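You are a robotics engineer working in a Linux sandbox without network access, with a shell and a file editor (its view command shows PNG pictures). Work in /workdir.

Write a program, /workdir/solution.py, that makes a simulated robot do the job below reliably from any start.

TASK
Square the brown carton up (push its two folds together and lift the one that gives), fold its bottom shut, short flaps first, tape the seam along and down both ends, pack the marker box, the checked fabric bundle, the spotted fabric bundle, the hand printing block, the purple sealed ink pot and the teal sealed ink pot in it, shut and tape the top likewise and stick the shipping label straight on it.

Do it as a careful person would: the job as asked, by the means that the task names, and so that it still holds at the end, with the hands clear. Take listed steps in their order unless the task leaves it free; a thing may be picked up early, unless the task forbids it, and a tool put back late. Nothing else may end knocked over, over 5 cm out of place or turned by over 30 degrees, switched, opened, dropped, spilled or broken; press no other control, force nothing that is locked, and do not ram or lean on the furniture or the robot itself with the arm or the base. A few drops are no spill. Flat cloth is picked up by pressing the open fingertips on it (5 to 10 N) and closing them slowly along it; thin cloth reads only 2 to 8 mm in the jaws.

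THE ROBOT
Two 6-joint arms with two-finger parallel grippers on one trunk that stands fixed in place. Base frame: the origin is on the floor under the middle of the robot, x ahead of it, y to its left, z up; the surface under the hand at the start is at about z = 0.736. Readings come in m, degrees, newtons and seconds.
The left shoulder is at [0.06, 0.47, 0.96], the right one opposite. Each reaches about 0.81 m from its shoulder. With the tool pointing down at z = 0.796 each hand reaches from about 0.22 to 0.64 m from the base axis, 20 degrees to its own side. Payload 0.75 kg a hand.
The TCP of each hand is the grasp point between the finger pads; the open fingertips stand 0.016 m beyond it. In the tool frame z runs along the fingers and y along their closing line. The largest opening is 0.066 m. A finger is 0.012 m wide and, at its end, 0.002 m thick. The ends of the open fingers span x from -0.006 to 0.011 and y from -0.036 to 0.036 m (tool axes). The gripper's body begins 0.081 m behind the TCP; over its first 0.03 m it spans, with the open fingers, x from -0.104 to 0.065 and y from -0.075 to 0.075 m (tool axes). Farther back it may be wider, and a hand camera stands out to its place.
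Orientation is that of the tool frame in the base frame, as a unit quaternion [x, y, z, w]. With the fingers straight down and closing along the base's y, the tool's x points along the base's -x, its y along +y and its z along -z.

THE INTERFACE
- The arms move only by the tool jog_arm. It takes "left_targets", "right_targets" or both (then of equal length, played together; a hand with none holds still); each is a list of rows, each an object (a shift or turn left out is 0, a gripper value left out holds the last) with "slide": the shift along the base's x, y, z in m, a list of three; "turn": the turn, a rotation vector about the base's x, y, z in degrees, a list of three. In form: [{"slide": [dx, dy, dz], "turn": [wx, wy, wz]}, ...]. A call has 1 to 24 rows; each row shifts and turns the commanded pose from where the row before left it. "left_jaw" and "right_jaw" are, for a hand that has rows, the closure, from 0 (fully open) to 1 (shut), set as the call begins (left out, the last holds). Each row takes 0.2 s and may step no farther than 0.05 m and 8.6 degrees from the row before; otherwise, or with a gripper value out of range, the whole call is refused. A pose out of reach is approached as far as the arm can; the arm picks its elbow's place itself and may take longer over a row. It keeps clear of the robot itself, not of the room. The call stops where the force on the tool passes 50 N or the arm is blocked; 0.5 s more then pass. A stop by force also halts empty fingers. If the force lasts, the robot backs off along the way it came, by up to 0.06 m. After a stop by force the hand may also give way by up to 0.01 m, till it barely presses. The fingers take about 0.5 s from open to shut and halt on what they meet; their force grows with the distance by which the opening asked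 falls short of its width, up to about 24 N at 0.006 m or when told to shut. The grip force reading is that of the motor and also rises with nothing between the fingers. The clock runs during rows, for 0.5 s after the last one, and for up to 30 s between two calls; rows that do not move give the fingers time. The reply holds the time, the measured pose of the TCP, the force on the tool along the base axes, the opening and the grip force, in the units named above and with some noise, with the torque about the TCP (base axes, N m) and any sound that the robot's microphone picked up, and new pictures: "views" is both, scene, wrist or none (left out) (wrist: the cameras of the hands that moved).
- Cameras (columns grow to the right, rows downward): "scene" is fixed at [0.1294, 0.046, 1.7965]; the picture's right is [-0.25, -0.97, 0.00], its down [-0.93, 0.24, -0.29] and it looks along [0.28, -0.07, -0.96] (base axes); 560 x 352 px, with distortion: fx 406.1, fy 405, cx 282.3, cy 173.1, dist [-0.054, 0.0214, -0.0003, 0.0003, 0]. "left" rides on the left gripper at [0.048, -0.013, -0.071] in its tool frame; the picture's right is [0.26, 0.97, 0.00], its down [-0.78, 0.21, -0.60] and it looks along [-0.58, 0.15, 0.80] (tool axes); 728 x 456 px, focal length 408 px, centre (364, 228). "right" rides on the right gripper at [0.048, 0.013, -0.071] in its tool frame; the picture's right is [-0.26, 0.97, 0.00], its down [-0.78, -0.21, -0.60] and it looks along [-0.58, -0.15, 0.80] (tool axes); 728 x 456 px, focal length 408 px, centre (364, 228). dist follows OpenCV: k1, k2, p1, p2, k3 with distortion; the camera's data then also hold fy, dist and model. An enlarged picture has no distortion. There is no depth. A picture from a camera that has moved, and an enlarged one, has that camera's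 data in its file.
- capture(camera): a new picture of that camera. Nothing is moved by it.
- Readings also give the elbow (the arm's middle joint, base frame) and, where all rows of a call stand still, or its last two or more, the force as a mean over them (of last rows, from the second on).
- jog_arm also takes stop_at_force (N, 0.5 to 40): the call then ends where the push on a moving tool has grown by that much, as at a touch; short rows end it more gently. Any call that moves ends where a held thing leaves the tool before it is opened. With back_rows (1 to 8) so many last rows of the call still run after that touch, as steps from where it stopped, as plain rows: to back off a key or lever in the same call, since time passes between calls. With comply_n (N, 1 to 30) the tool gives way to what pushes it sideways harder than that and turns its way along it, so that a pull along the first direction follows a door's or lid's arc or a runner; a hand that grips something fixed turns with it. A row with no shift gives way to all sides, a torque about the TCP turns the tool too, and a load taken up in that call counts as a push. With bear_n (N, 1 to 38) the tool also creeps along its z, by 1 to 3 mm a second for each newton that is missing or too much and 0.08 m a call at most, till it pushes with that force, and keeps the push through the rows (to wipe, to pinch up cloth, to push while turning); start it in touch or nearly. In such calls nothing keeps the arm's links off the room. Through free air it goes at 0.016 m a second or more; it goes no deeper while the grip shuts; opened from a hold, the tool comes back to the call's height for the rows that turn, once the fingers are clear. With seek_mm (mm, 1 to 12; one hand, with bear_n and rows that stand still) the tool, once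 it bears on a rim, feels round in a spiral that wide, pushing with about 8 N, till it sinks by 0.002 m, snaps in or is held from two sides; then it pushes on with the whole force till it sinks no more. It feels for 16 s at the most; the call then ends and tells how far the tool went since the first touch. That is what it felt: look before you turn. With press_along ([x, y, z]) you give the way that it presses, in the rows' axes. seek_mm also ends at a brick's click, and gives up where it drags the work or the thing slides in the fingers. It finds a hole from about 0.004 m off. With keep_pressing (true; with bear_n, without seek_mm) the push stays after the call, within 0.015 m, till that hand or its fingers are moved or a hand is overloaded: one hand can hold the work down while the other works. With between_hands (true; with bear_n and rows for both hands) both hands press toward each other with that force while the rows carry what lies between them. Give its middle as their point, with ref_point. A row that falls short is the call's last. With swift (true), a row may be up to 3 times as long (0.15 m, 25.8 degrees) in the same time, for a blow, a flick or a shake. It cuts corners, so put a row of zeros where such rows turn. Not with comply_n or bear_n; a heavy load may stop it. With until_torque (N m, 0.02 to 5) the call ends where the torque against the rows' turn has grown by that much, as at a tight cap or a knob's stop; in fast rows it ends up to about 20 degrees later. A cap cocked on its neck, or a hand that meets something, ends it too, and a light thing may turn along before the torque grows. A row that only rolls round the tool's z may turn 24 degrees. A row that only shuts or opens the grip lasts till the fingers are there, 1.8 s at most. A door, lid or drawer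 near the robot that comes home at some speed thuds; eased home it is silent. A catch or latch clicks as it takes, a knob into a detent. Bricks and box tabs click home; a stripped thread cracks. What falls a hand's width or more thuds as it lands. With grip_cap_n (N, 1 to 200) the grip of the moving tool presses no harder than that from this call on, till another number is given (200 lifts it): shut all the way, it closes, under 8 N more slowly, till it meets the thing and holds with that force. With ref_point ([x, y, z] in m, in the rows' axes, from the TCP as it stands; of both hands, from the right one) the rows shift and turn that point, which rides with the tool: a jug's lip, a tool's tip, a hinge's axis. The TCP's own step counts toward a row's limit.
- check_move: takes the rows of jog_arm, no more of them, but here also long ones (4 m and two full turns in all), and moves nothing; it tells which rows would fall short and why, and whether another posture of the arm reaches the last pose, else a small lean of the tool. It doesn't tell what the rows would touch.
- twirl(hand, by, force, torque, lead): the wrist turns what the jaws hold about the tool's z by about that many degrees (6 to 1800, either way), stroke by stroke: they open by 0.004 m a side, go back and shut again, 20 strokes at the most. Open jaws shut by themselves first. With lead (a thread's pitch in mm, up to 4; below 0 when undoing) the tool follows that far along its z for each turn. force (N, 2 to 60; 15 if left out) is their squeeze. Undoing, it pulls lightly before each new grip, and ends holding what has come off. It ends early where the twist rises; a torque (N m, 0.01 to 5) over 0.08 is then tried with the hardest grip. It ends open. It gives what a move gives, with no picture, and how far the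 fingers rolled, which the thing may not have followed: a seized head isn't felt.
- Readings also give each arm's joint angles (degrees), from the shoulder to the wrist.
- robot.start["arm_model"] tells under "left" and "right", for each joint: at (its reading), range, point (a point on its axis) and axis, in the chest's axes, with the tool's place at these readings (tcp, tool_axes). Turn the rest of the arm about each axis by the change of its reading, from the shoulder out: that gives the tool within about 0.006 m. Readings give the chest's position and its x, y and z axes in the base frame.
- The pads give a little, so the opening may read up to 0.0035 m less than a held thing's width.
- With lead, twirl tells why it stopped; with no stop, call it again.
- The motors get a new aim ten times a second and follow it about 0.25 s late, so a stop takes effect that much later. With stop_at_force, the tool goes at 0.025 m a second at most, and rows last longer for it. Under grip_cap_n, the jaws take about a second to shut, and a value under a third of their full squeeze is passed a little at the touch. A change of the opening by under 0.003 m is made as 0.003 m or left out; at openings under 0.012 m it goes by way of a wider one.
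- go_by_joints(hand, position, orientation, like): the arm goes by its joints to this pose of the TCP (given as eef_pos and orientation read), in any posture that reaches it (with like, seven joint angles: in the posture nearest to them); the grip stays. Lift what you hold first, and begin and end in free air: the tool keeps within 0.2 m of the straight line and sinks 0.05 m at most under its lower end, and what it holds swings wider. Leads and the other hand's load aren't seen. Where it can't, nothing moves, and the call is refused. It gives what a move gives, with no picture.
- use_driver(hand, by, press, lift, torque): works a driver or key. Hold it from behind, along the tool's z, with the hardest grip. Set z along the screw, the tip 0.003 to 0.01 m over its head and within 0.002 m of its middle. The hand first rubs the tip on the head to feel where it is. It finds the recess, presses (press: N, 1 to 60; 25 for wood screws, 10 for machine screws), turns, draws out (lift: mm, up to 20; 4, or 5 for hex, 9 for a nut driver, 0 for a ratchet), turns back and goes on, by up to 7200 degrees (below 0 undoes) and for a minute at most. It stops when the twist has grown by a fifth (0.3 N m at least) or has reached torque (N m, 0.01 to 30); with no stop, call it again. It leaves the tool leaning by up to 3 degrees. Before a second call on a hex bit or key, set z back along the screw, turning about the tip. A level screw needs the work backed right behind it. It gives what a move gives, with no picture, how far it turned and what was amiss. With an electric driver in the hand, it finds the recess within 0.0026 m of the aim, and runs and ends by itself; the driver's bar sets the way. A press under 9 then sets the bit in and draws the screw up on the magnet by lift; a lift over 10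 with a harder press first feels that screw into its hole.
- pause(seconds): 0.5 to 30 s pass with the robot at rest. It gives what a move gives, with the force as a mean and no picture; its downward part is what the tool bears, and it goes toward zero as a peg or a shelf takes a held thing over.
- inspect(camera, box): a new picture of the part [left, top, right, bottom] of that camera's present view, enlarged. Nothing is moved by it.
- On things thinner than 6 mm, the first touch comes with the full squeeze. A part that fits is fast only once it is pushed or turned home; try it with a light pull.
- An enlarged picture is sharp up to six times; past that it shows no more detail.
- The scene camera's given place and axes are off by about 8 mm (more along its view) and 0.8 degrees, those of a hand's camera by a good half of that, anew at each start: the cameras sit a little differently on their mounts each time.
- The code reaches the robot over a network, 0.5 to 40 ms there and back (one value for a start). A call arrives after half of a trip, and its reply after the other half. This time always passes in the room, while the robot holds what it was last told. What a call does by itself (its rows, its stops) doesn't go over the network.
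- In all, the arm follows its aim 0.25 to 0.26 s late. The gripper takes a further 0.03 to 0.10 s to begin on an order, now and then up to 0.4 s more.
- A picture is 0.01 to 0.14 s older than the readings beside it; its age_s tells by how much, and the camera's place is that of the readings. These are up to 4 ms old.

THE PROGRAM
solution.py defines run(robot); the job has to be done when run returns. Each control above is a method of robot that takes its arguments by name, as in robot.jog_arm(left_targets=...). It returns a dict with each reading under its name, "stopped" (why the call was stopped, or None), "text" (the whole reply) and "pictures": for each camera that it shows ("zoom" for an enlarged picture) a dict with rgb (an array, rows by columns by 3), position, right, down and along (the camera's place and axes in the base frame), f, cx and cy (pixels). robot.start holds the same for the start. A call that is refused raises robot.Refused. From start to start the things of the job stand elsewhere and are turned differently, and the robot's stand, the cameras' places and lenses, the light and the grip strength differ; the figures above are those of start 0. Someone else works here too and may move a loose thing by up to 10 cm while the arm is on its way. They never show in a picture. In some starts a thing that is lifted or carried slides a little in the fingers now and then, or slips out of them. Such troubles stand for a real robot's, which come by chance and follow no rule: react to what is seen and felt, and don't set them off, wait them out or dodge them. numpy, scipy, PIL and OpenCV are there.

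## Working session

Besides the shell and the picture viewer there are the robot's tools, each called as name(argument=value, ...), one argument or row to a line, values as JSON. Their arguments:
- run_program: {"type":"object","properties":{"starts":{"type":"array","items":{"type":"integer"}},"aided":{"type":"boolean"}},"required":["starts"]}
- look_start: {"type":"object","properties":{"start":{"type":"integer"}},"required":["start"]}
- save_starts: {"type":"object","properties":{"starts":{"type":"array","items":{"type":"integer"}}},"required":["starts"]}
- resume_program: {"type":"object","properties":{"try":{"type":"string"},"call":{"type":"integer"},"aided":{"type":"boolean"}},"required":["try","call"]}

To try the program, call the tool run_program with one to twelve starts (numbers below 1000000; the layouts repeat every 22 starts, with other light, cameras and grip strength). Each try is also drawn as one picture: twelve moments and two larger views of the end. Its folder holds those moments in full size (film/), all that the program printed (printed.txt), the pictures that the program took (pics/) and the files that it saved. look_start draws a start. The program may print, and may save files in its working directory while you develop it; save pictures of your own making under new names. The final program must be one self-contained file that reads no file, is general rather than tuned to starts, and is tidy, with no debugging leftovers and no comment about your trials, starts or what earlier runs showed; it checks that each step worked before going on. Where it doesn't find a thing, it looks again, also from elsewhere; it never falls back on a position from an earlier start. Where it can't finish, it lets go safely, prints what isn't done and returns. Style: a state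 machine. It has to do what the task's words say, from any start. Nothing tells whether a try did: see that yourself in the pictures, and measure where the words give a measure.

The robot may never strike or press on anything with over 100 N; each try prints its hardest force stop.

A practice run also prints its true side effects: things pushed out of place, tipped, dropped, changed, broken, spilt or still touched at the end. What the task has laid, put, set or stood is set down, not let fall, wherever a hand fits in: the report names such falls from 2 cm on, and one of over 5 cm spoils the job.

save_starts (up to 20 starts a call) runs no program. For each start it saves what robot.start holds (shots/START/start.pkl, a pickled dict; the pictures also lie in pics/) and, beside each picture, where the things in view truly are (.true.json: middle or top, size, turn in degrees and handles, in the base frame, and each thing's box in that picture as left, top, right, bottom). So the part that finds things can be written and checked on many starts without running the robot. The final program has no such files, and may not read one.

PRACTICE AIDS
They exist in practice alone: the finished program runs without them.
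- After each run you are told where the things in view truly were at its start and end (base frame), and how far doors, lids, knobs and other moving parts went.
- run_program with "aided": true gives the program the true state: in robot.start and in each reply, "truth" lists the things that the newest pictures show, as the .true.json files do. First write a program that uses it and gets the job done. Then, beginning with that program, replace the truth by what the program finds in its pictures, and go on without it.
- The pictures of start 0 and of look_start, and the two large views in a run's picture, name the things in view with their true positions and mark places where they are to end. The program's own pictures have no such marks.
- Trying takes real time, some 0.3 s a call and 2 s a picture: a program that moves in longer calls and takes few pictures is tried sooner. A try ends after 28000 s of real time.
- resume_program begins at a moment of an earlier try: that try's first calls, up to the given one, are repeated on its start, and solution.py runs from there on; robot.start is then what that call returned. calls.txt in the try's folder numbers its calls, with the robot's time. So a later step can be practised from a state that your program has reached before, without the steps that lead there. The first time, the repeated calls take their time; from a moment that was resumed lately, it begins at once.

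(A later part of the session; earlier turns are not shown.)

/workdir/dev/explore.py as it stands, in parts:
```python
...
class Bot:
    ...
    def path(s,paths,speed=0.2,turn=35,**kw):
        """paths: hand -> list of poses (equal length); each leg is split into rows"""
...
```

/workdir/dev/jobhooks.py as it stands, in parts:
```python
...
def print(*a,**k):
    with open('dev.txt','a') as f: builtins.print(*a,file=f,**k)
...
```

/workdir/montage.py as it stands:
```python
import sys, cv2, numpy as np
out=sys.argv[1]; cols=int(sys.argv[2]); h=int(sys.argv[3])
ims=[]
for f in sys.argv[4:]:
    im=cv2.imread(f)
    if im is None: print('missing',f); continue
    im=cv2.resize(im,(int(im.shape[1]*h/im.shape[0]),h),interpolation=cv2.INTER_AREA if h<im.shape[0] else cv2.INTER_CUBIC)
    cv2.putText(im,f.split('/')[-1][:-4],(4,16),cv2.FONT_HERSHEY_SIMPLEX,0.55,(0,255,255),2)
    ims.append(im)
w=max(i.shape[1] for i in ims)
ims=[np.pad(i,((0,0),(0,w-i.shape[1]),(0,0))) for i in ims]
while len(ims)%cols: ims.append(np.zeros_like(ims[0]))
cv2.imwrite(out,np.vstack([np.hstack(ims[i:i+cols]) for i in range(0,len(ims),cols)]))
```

```bash
cd /workdir && for d in runs/187_start*/; do echo "== $d"; tail -n 12 $d/printed.txt; done 2>/dev/null | cut -c1-200
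```

```text
== runs/187_start116/
take_good: stopped in row 6 (left hand): the held thing left the tool; the commanded pose is now the measured one
All done.
== runs/187_start117/
put_gun_back: stopped in row 1 (right hand): the held thing left the tool; the commanded pose is now the measured one
All done.
== runs/187_start118/
All done.
== runs/187_start119/
take_good: stopped in row 5 (left hand): the held thing left the tool; the commanded pose is now the measured one
All done.
== runs/187_start120/
square_up: the folds do not give
square_up: the folds do not give
take_good: the hand printing block has been moved
take_good: stopped in row 5 (left hand): the held thing left the tool; the commanded pose is now the measured one
All done.
== runs/187_start121/
square_up: the folds do not give
All done.
== runs/187_start122/
square_up: the folds do not give
take_label: a pose was out of reach
All done.
== runs/187_start123/
All done.
== runs/187_start124/
All done.
== runs/187_start125/
All done.
== runs/187_start126/
All done.
== runs/187_start127/
All done.
```

```bash
cd /workdir && files=""; for d in runs/187_start*/; do files="$files $(ls $d/pics/*_zoom.png | sort -V | tail -1)"; done; python3 montage.py tmp/m187.png 4 420 $files; ls runs/187_start116/film; python3 -c "
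from PIL import Image
print(Image.open('runs/187_start116/film.png').size, Image.open('tmp/m187.png').size)"
```

```text
00_0s.png
01_41s.png
02_97s.png
03_138s.png
04_198s.png
05_311s.png
06_431s.png
07_667s.png
08_782s.png
09_915s.png
10_1129s.png
11_1269s.png
(1280, 1000) (2688, 1260)
```

View /workdir/tmp/m187.png

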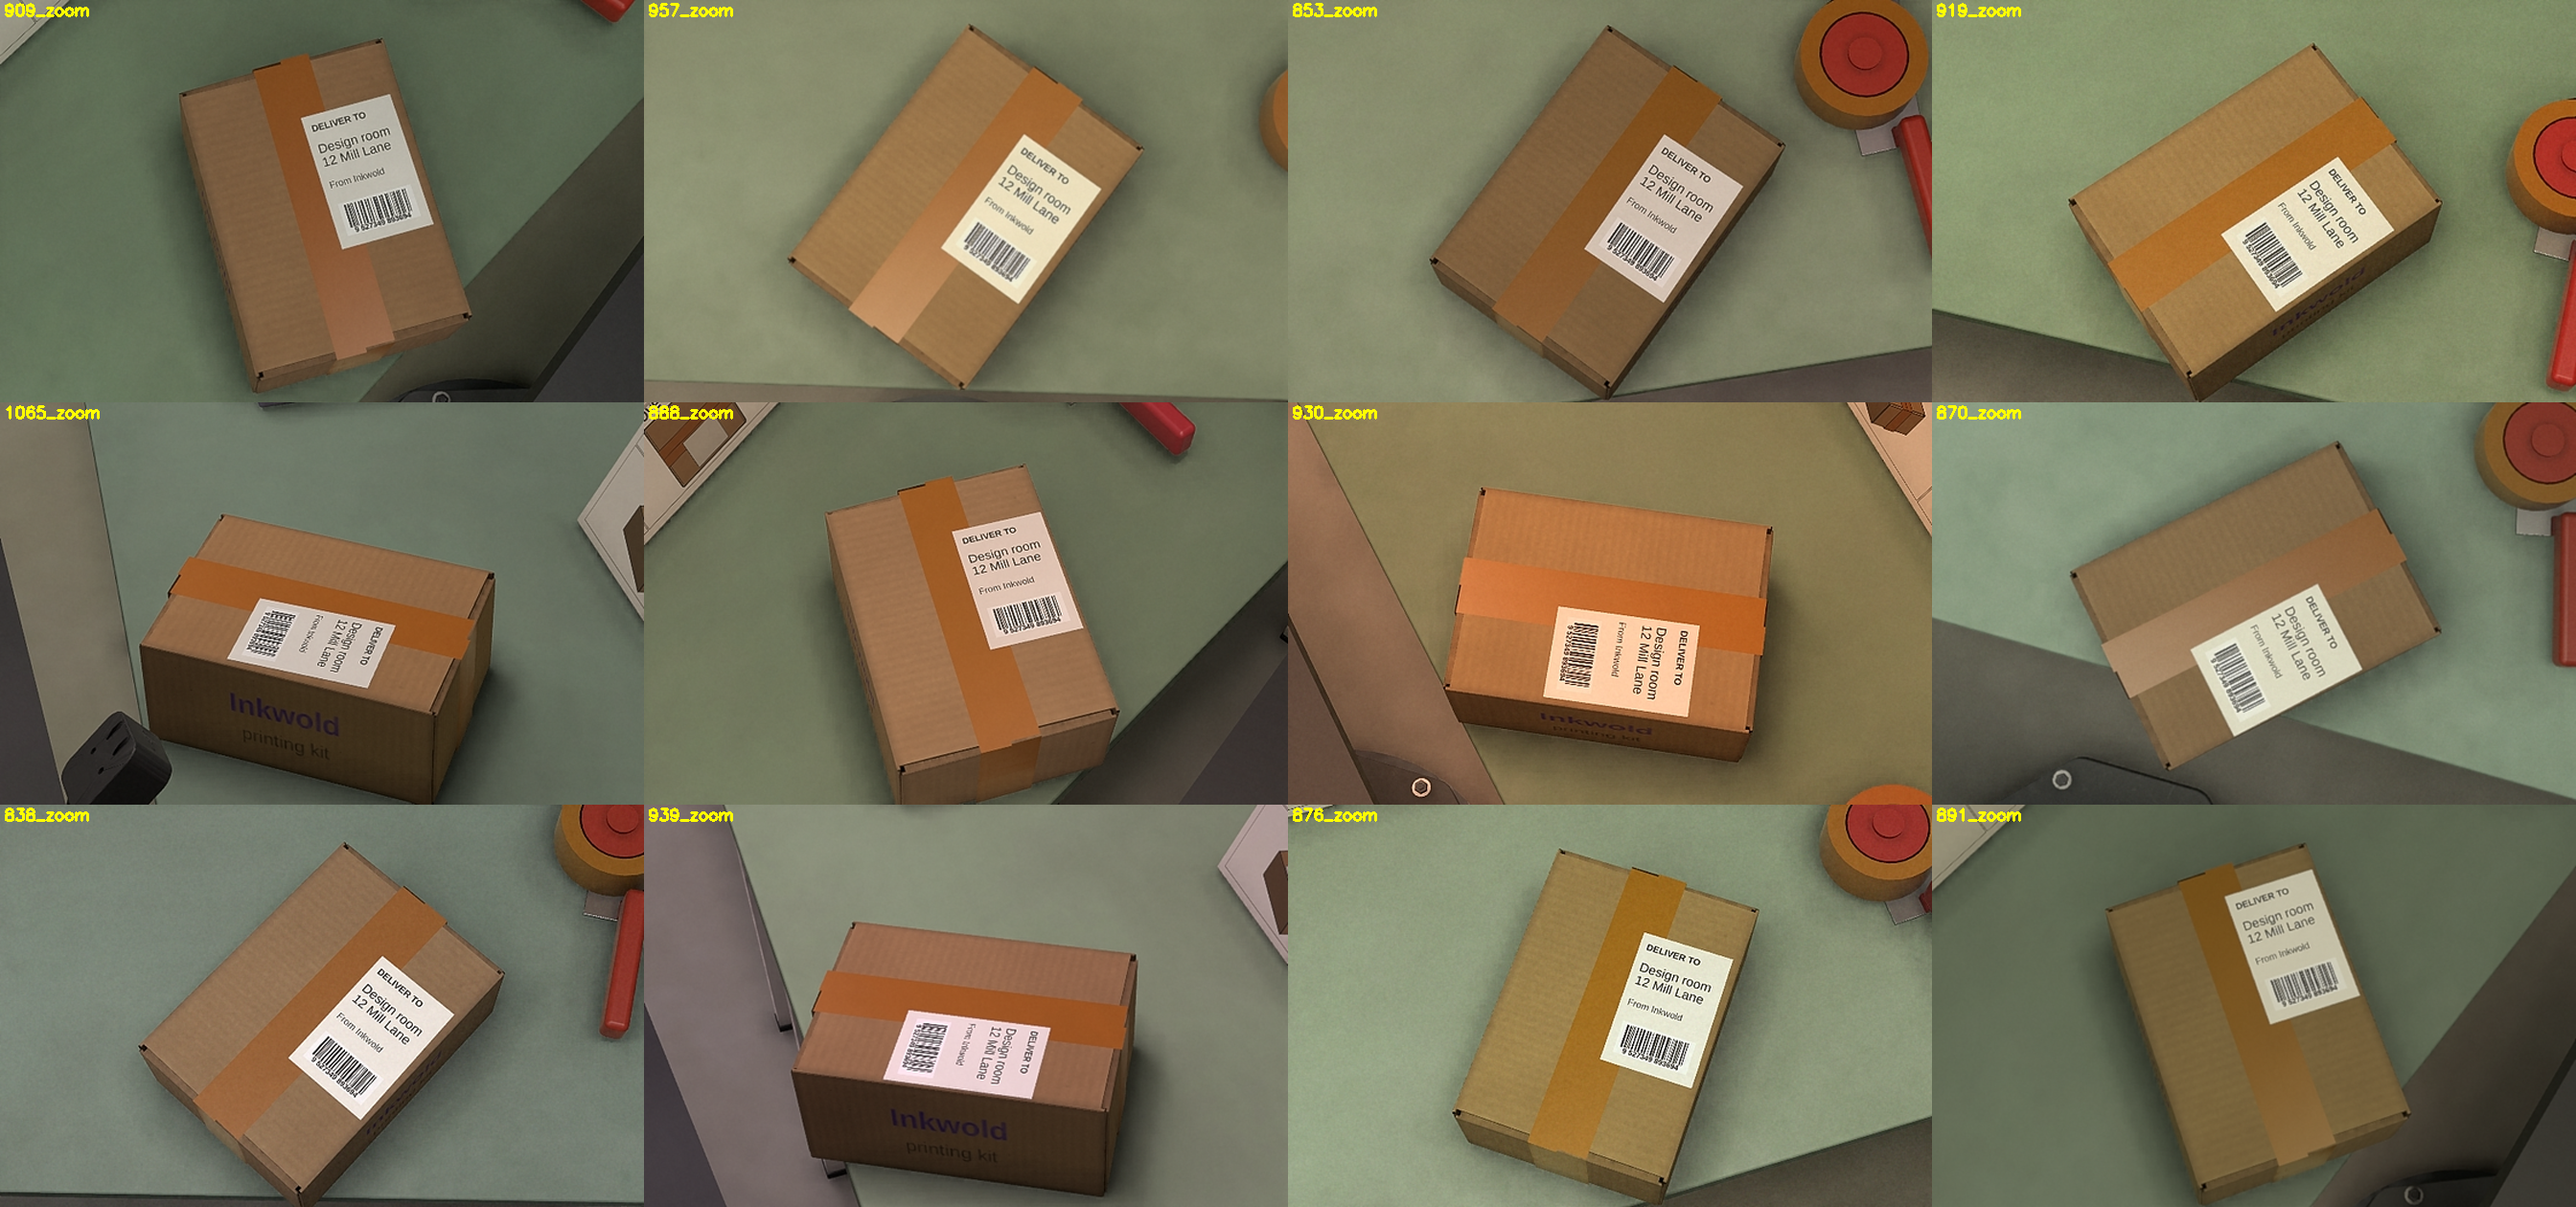

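View /workdir/runs/187_start117/film.png

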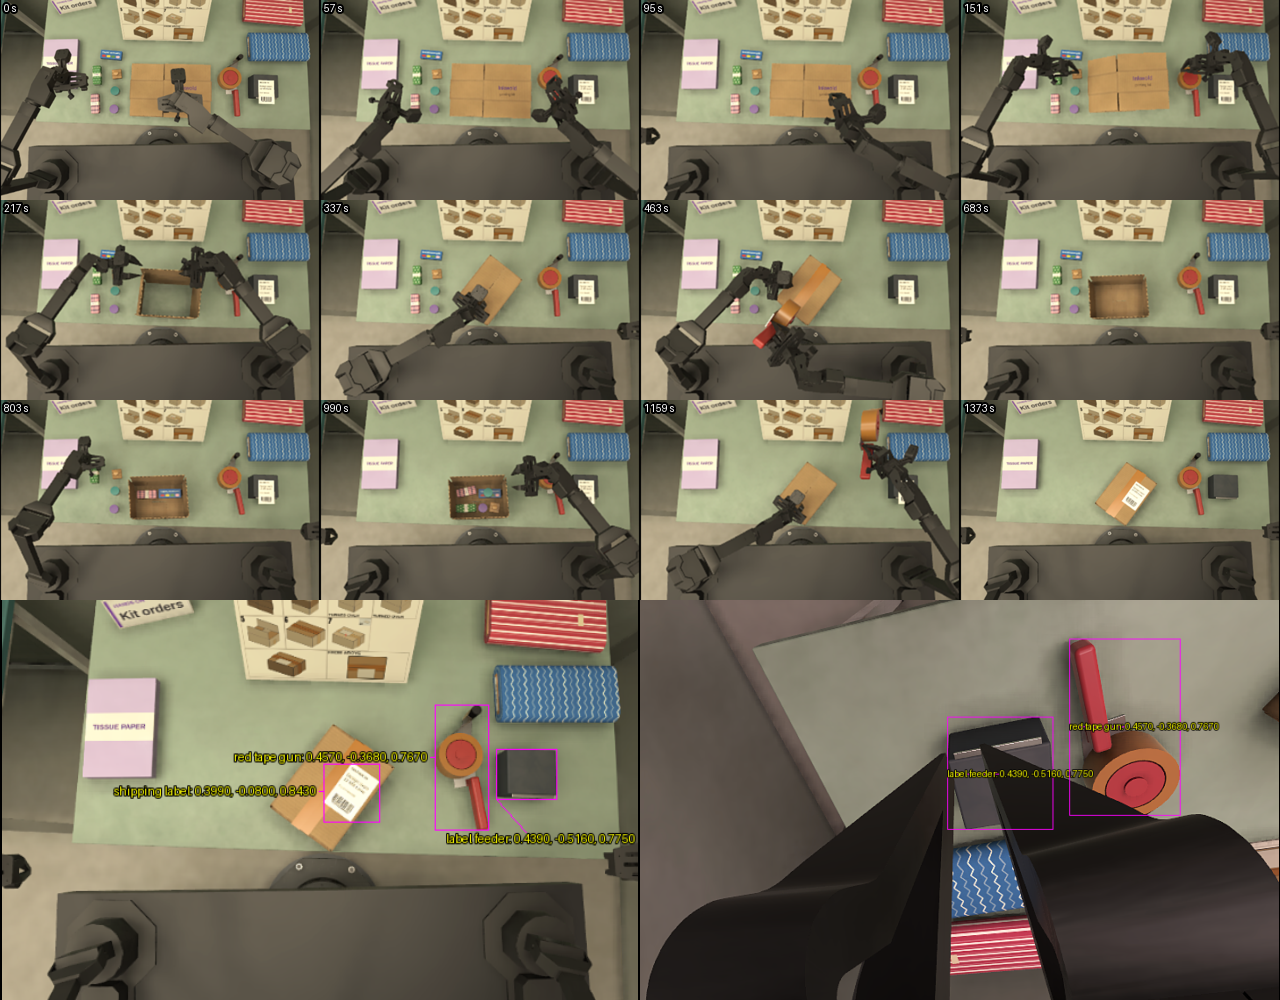

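```bash
cd /workdir && grep -n "def check_tape" -A70 solution.py | head -150; ls runs/187_start116/pics | grep -E "left.png|right.png|scene.png" | sort -V | tr '\n' ' '
```

```text
2204:    def check_tape(self):
2205-        """Look at the seam from above, and at both ends with the hands."""
2206-        rig, view = self.rig, self.see_carton(SHUT_FLAPS)
2207-        if tape_contrast(view, self.carton.lid, SEAM).min() < 0.05:
2208-            raise Trouble("the tape does not cover the seam")
2209-        rig.swing({arm: posture(arm.side, self.carton.before_end(arm.side)) for arm in rig.arms}, jaws=dict.fromkeys(rig.arms, WIDE))
2210-        ends = [tape_contrast(rig.look(arm), self.carton.end(arm.side), (0.014, 0.03)) for arm in rig.arms]
2211-        rig.park(*rig.arms)
2212-        if np.min(ends) < 0.06:
2213-            raise Trouble("the tape does not go down both ends")
2214-        self.end_stage()
2215-        return self.take_label if self.carton.upright else self.turn_straight
2216-
2217-    # ---- turning the carton over
2218-
2219-    def carry_between(self, hold, way, push, bend, folds=SHUT_FLAPS):
2220-        """Take the carton between the hands, as `hold` places them, through a list of frames and let it go."""
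2221-        rig, arms = self.rig, self.rig.arms
2222-
2223-        def hands(pose, gap=0.0):
2224-            return {arm: hold(arm.side, pose, gap) for arm in arms}
2225-
2226-        rig.swing({arm: posture(arm.side, pose, bend) for arm, pose in hands(way[0].moved(0.11 * UP), 0.03).items()})
2227-        self.confirm_carton(folds)
2228-        rig.move(hands(way[0], 0.015), speed=0.1)
2229-        rig.settle(*arms, within=0.002)
2230-        rig.move(hands(way[0]), speed=0.02)
2231-        for pose in way:
2232-            for arm in arms:
2233-                arm.push_point, arm.push = TIP, arm.side * pose.R @ push
2234-            rig.move(hands(pose), speed=0.04)
2235-        for arm in arms:
2236-            arm.relax()
2237-        rig.move(hands(way[-1], 0.02), speed=0.03)
2238-        rig.move(hands(way[-1].moved(0.1 * UP), 0.03))
2239-        rig.park(*arms)
2240-
2241-    def slide_carton(self, site, folds=SHUT_FLAPS, slack=(0.01, 2.8)):
2242-        """Unless the carton stands at a site, slide it there by two opposite edges."""
2243-        self.see_carton(folds)
2244-        if not self.stands_at(site, *slack):
2245-            self.rig.grip(dict.fromkeys(self.rig.arms, WIDE))
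2246-            self.carry_between(self.carton.at_corners, [self.carton.pose.toward(site, done) for done in np.linspace(0, 1, 6)], -3 * heading(50), 1, folds)
2247-            self.carton = self.carton._replace(pose=site)
2248-            self.see_carton(folds)
2249-
2250-    def turn_straight(self):
2251-        """Turn the carton on the table until its front faces the robot."""
2252-        self.slide_carton(placed(self.standing_sites[0].p[0], -0.05, self.table, 8))
2253-        if abs(self.carton.pose.yaw) > 25:
2254-            raise Trouble("the carton has not turned")
2255-        return self.lay_over
2256-
2257-    def lay_over(self):
2258-        """Lift the carton between two fingertips near its front, so that it swings onto its back, and lay it down."""
2259-        ahead, height = 0.064, 0.124
2260-        start = self.carton.pose.then(placed(-ahead, 0, height, 0))
2261-        end = placed(0.42, -0.05, self.table + HALF_WIDE + BOARD + ahead, 0)
2262-        top = start.toward(end, 0.7)
2263-        self.rig.grip(dict.fromkeys(self.rig.arms, SHUT))
2264-        self.carry_between(at_ends, [start, top.moved((self.table + 0.21 - top.p[2]) * UP), end], -4.5 * Y, -1)
2265-        return self.see_which_way_up
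2266-
2267-    def see_which_way_up(self):
2268-        """The carton's top shows the tape before it is turned, is plain while it lies, and open afterwards."""
2269-        def box(x, y, yaw):
2270-            return Carton(placed(x, y, self.table, yaw), 90, False)
2271-
2272-        spot = self.spot_carton(WALL + FLAP)[1]
2273-        view = self.rig.overlook(spot, 0.23)
2274-        seen = box(*fit([view], CARD, lambda *place: box(*place).pieces(SHUT_FLAPS), (*spot[:2], 0), (0.02, 0.02, 10)))
000_left.png 000_right.png 000_scene.png 005_left.png 005_right.png 007_left.png 007_right.png 010_left.png 010_right.png 012_left.png 012_right.png 015_left.png 015_right.png 017_left.png 017_right.png 020_left.png 020_right.png 024_left.png 024_right.png 026_left.png 026_right.png 029_left.png 029_right.png 032_left.png 032_right.png 034_left.png 034_right.png 038_left.png 038_right.png 041_left.png 041_right.png 240_right.png 246_right.png 251_left.png 340_left.png 341_right.png 408_left.png 416_left.png 442_left.png 469_left.png 478_left.png 505_left.png 513_left.png 539_left.png 548_left.png 571_left.png 580_left.png 607_left.png 615_left.png 642_left.png 667_left.png 754_right.png 759_right.png 764_left.png 848_left.png 849_right.png 
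```

```bash
cd /workdir && python3 - <<'E'
import glob, os, re, cv2, numpy as np
rows={'bottom':[], 'top':[]}
for d in sorted(glob.glob('runs/187_start*')):
    L={int(os.path.basename(f).split('_')[0]):f for f in glob.glob(d+'/pics/*_left.png')}
    R={int(os.path.basename(f).split('_')[0]):f for f in glob.glob(d+'/pics/*_right.png')}
    pairs=[(L[n],R[n+1]) for n in sorted(L) if n+1 in R and n>100]
    print(d,[os.path.basename(a) for a,b in pairs])
    for key,p in (('bottom',pairs[0]),('top',pairs[-1])):
        for f in p:
            im=cv2.resize(cv2.imread(f),(400,250),interpolation=cv2.INTER_AREA)
            cv2.putText(im,d[-3:]+' '+os.path.basename(f)[:-4],(4,16),cv2.FONT_HERSHEY_SIMPLEX,0.55,(0,255,255),2)
            rows[key].append(im)
for k,ims in rows.items():
    cv2.imwrite(f'tmp/ends187_{k}.png',np.vstack([np.hstack(ims[i:i+4]) for i in range(0,24,4)]))
E
```

```text
runs/187_start116 ['340_left.png', '848_left.png']
runs/187_start117 ['431_left.png', '891_left.png']
runs/187_start118 ['335_left.png', '787_left.png']
runs/187_start119 ['348_left.png', '854_left.png']
runs/187_start120 ['444_left.png', '998_left.png']
runs/187_start121 ['379_left.png', '822_left.png']
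runs/187_start122 ['406_left.png', '868_left.png']
runs/187_start123 ['335_left.png', '809_left.png']
runs/187_start124 ['329_left.png', '779_left.png']
runs/187_start125 ['368_left.png', '872_left.png']
runs/187_start126 ['343_left.png', '814_left.png']
runs/187_start127 ['343_left.png', '830_left.png']
```

View /workdir/tmp/ends187_bottom.png

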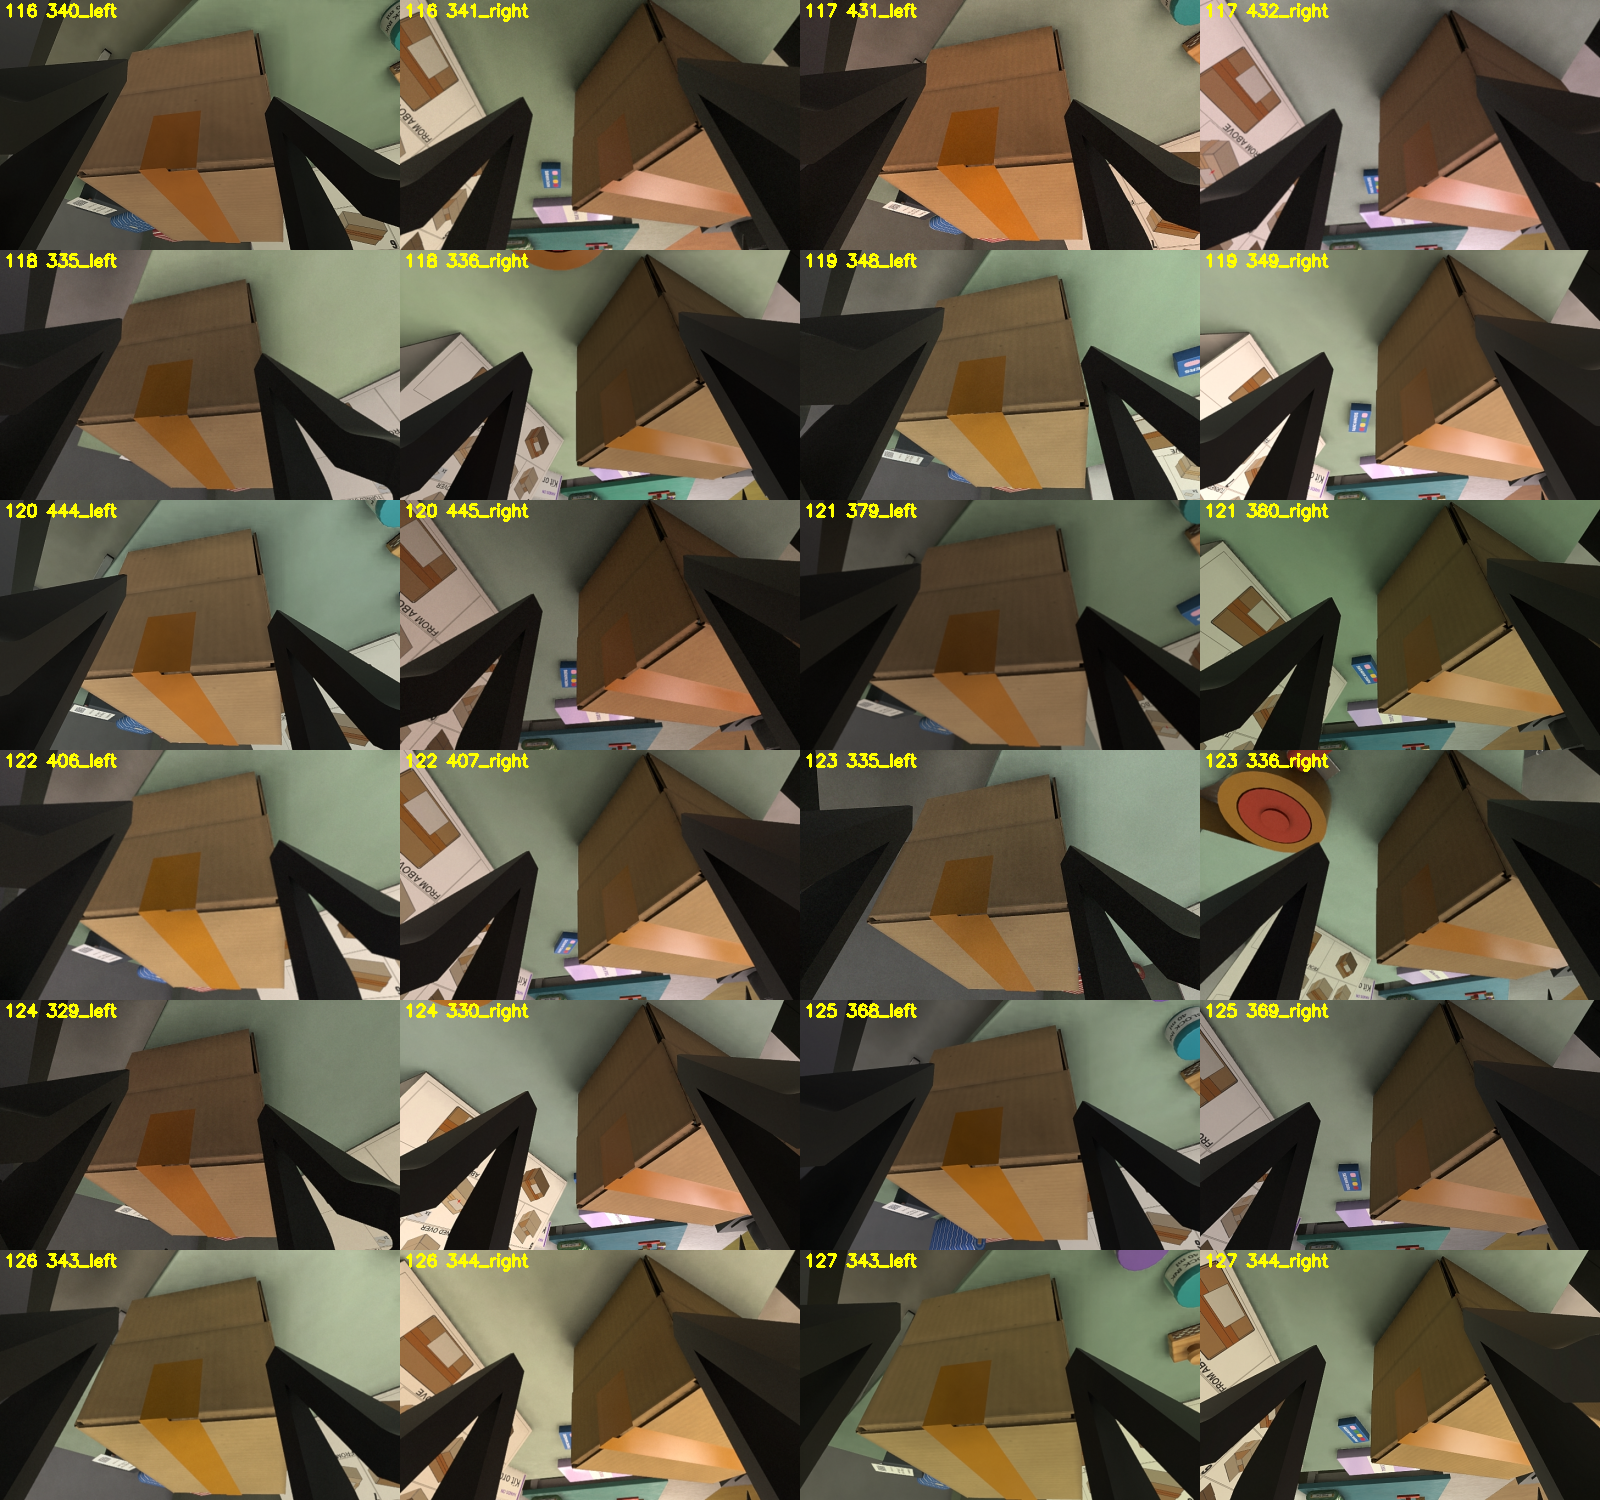

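View /workdir/tmp/ends187_top.png

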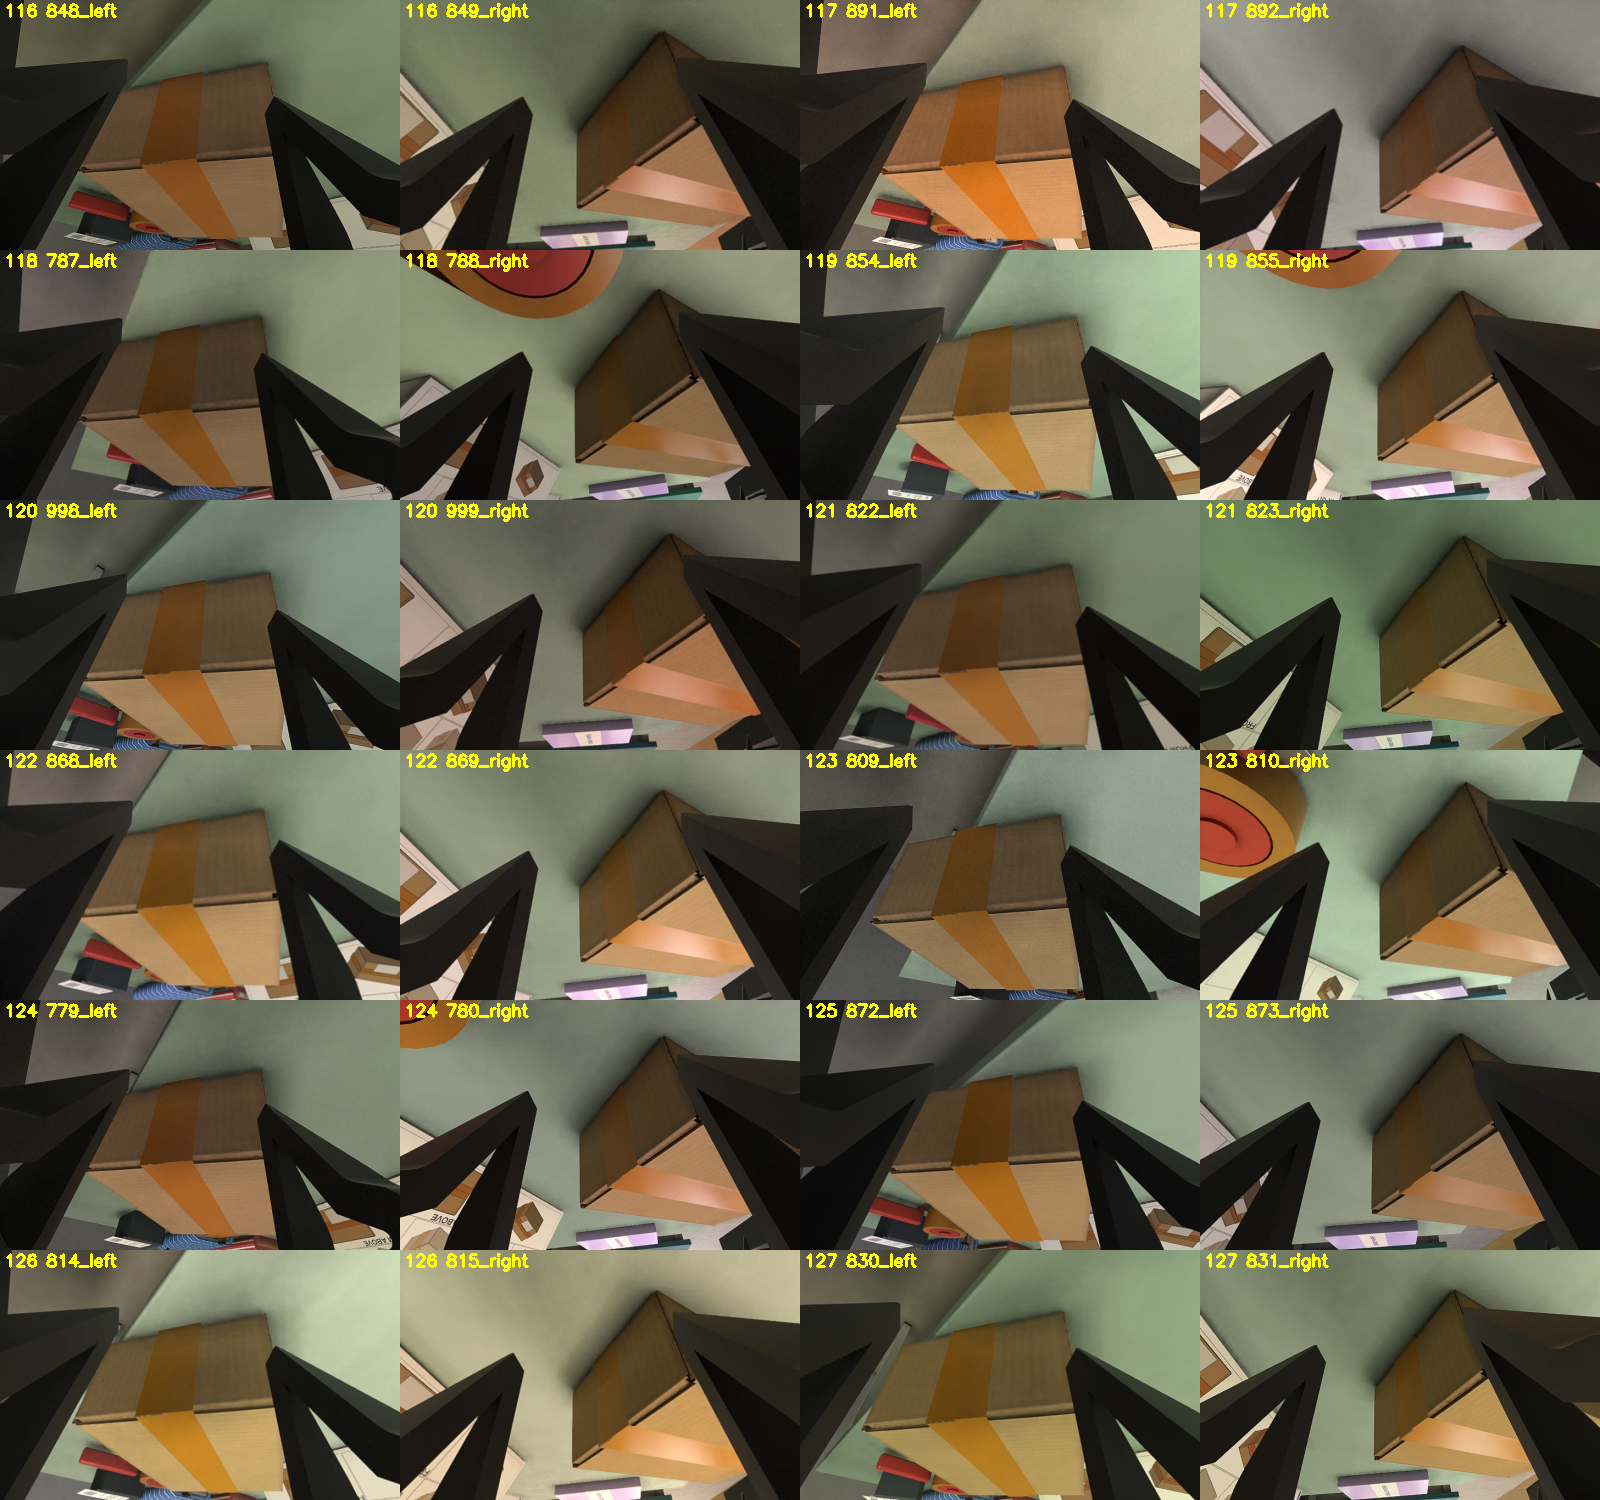

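```bash
cd /workdir && python3 - <<'E'
import glob, os, cv2, numpy as np
ims=[]
for d in sorted(glob.glob('runs/187_start*')):
    num=lambda f:int(os.path.basename(f).split('_')[0])
    L=sorted(map(num,glob.glob(d+'/pics/*_left.png')))
    R=sorted(map(num,glob.glob(d+'/pics/*_right.png')))
    Z={num(f):f for f in glob.glob(d+'/pics/*_zoom.png')}
    first=[n for n in L if n+1 in R and n>100][0]
    nextR=min(n for n in R if n>first+1)
    lastL=max(n for n in L if n<nextR)
    zs=[n for n in sorted(Z) if lastL<n<nextR]
    print(d,lastL,zs)
    im=cv2.imread(Z[zs[1]])
    im=cv2.resize(im,(600,376),interpolation=cv2.INTER_AREA)
    cv2.putText(im,d[-3:]+' '+str(zs[1]),(4,16),cv2.FONT_HERSHEY_SIMPLEX,0.55,(0,255,255),2)
    ims.append(im)
cv2.imwrite('tmp/goods187.png',np.vstack([np.hstack(ims[i:i+3]) for i in range(0,12,3)]))
E
python3 -m py_compile solution.py && echo compiles; grep -nE "open\(|imwrite|pickle|truth|np\.load|np\.save|DEBUG|TODO|start [0-9]|run [0-9]" solution.py; grep -nE "^import|^from" solution.py; grep -n "print(" solution.py
```

```text
runs/187_start116 667 [669, 672, 692, 705, 714, 732, 744, 745, 746]
runs/187_start117 688 [690, 694, 714, 727, 736, 753, 766, 767, 768]
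runs/187_start118 606 [608, 612, 634, 646, 656, 673, 685, 686, 687]
runs/187_start119 673 [675, 680, 700, 713, 722, 739, 752, 753, 754]
runs/187_start120 807 [809, 813, 835, 848, 858, 875, 888, 889, 890]
runs/187_start121 640 [642, 645, 668, 680, 690, 707, 720, 721, 722]
runs/187_start122 673 [675, 680, 703, 715, 724, 742, 754, 755, 756, 757]
runs/187_start123 619 [621, 625, 650, 662, 672, 689, 702, 703, 704]
runs/187_start124 597 [599, 603, 622, 635, 644, 661, 674, 675, 676]
runs/187_start125 684 [686, 691, 715, 729, 738, 755, 769, 770, 771]
runs/187_start126 624 [626, 630, 655, 667, 677, 694, 707, 708, 709]
runs/187_start127 646 [648, 651, 676, 688, 697, 715, 727, 728, 729]
compiles
3:import itertools
4:import math
5:from collections import Counter, namedtuple
6:from functools import cached_property
8:import cv2
9:import numpy as np
10:from scipy import optimize, sparse
11:from scipy.spatial.transform import Rotation
1262:        print("Not done: " + "; ".join(task for task, _ in self.stages) if self.stages else "All done.")
1268:            print(f"{state.__name__}: {trouble}")
```

View /workdir/tmp/goods187.png

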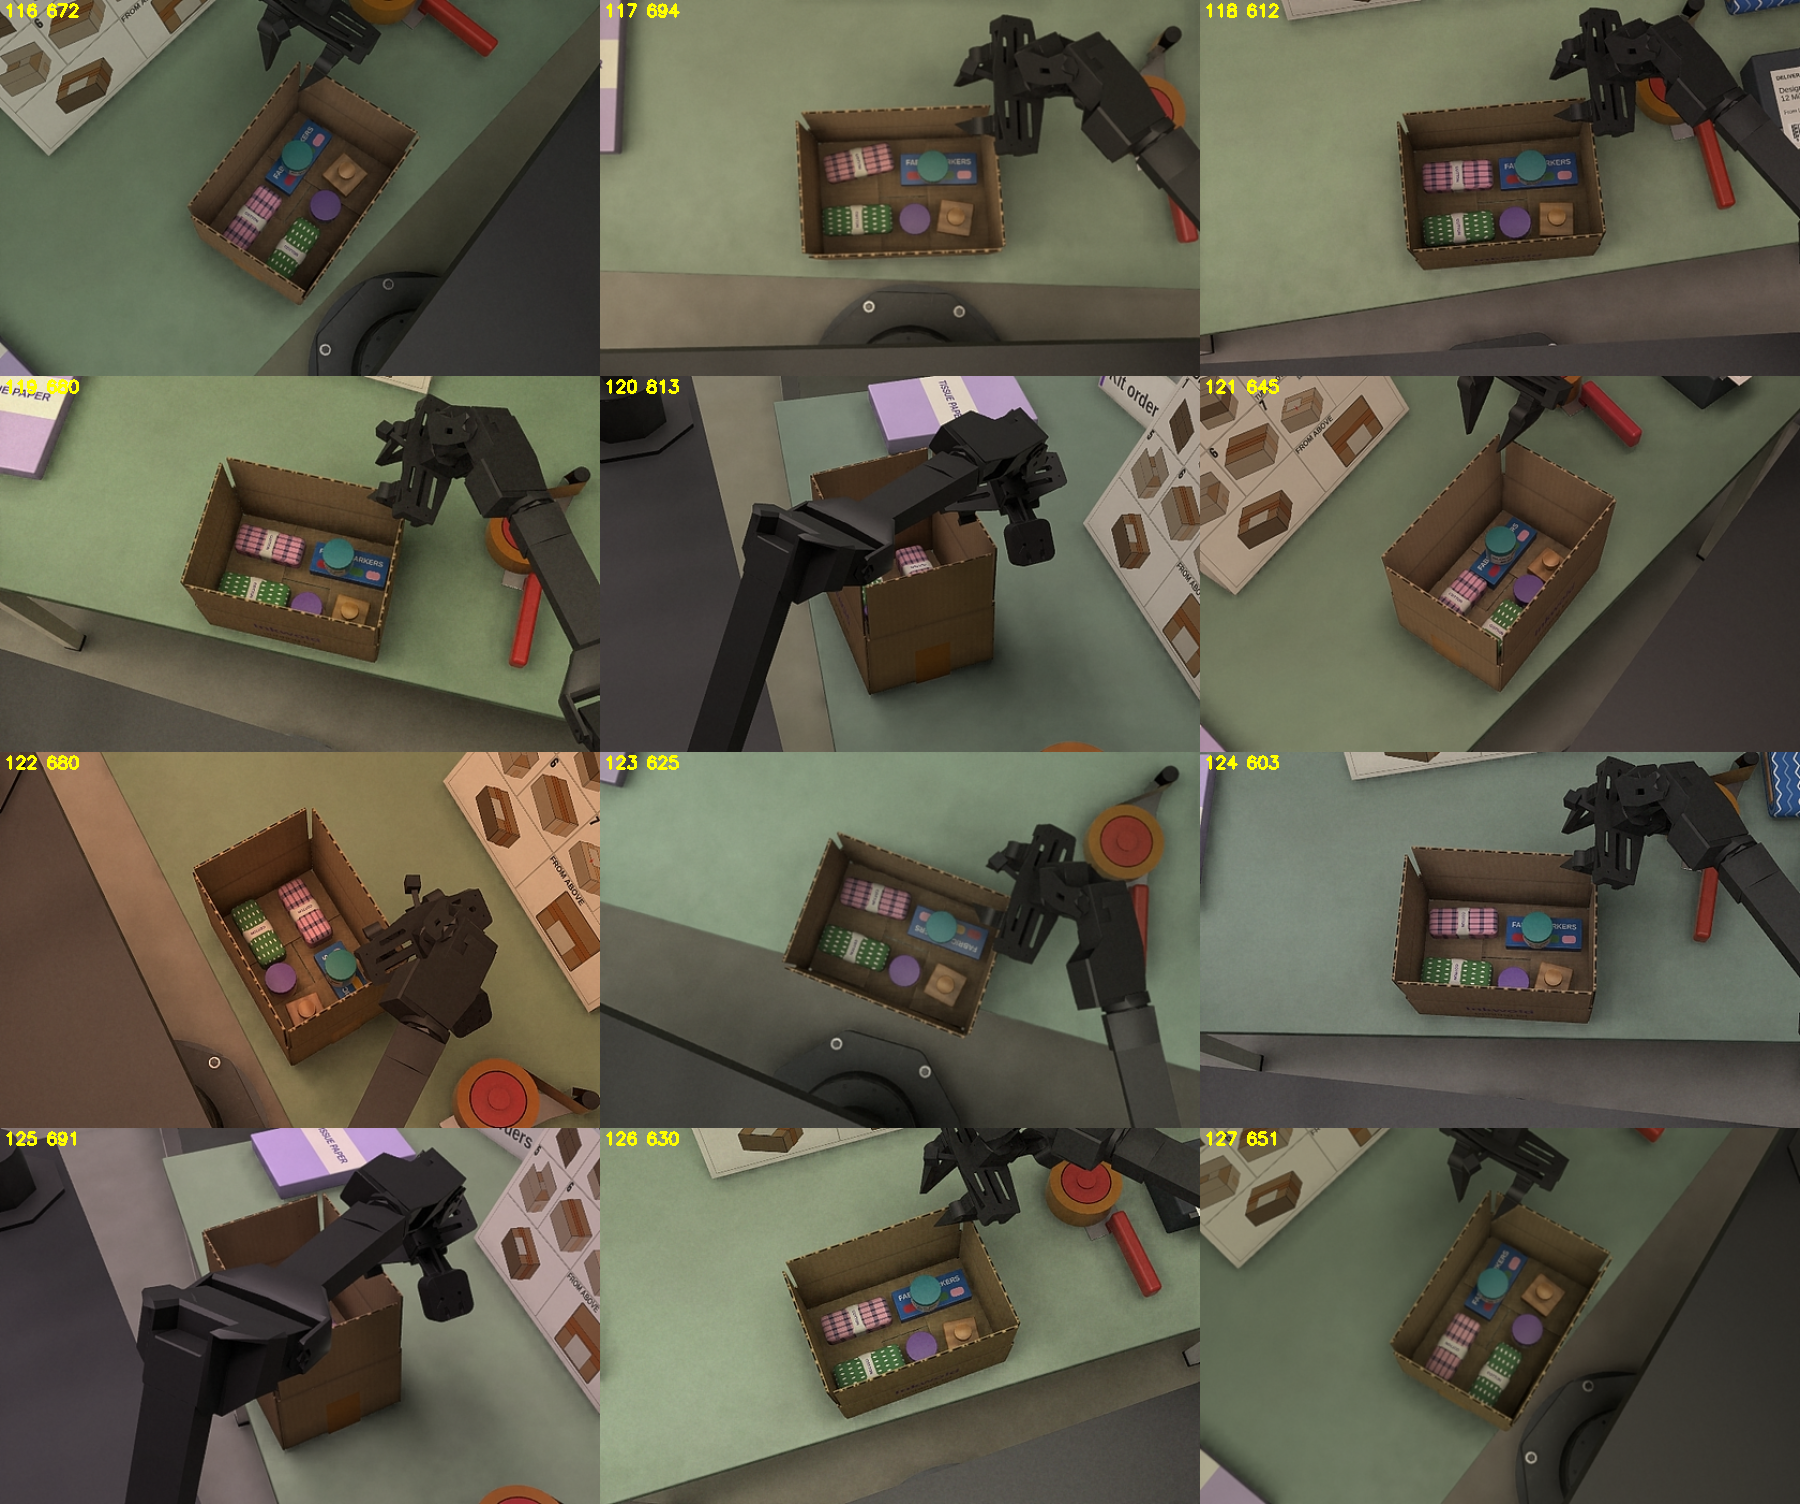

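```bash
cd /workdir && python3 montage.py tmp/m.png 2 456 runs/187_start120/pics/807_left.png runs/187_start120/pics/809_zoom.png runs/187_start125/pics/684_left.png runs/187_start125/pics/686_zoom.png; cmp solution.py runs/187_start120/solution.py && echo identical
```

```text
identical
```

View /workdir/tmp/m.png

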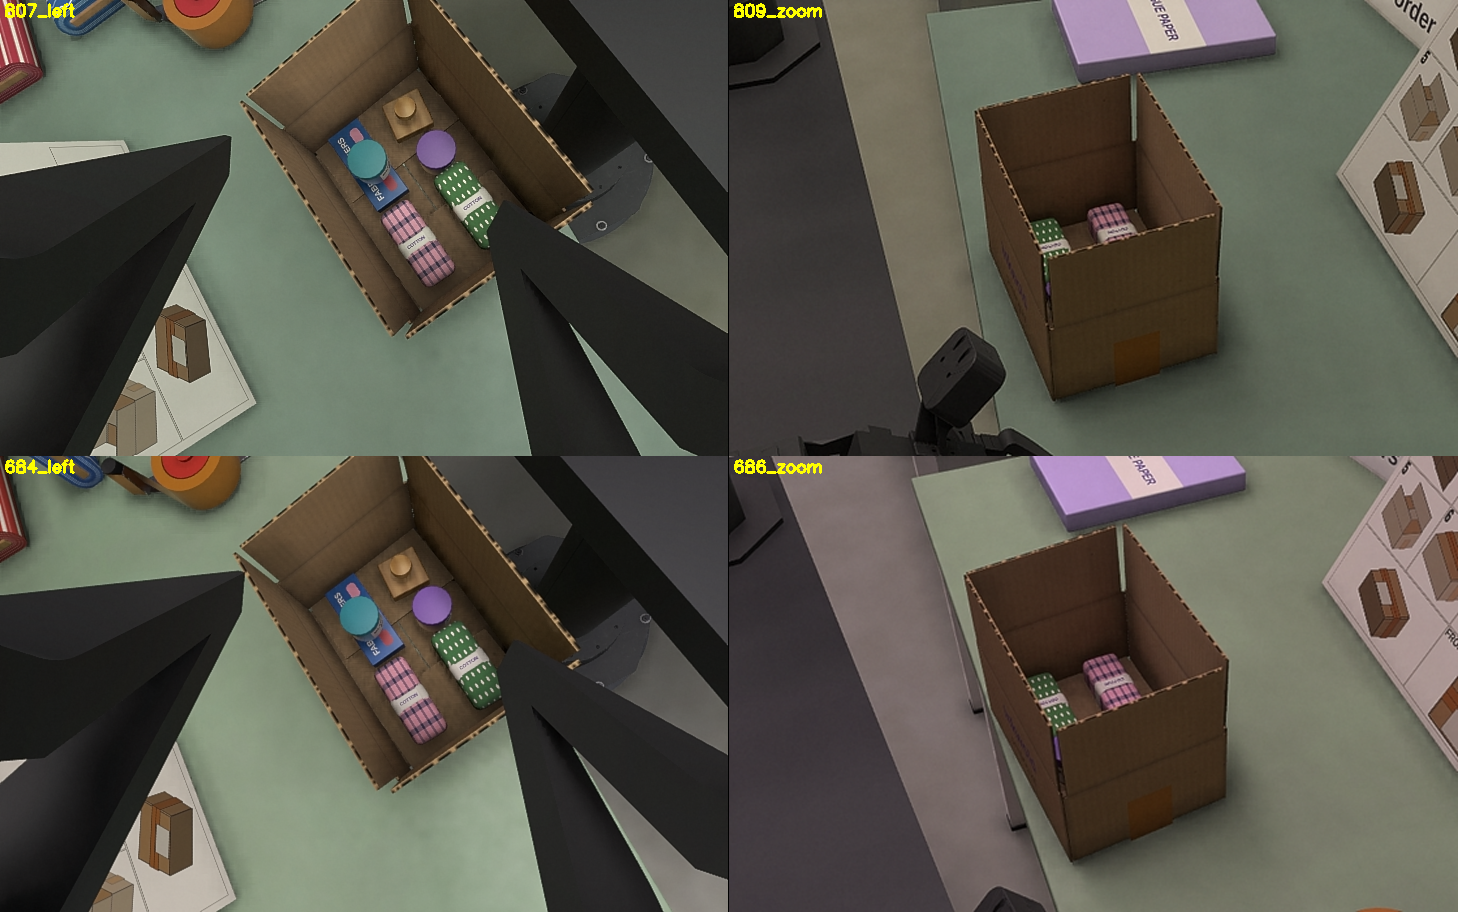

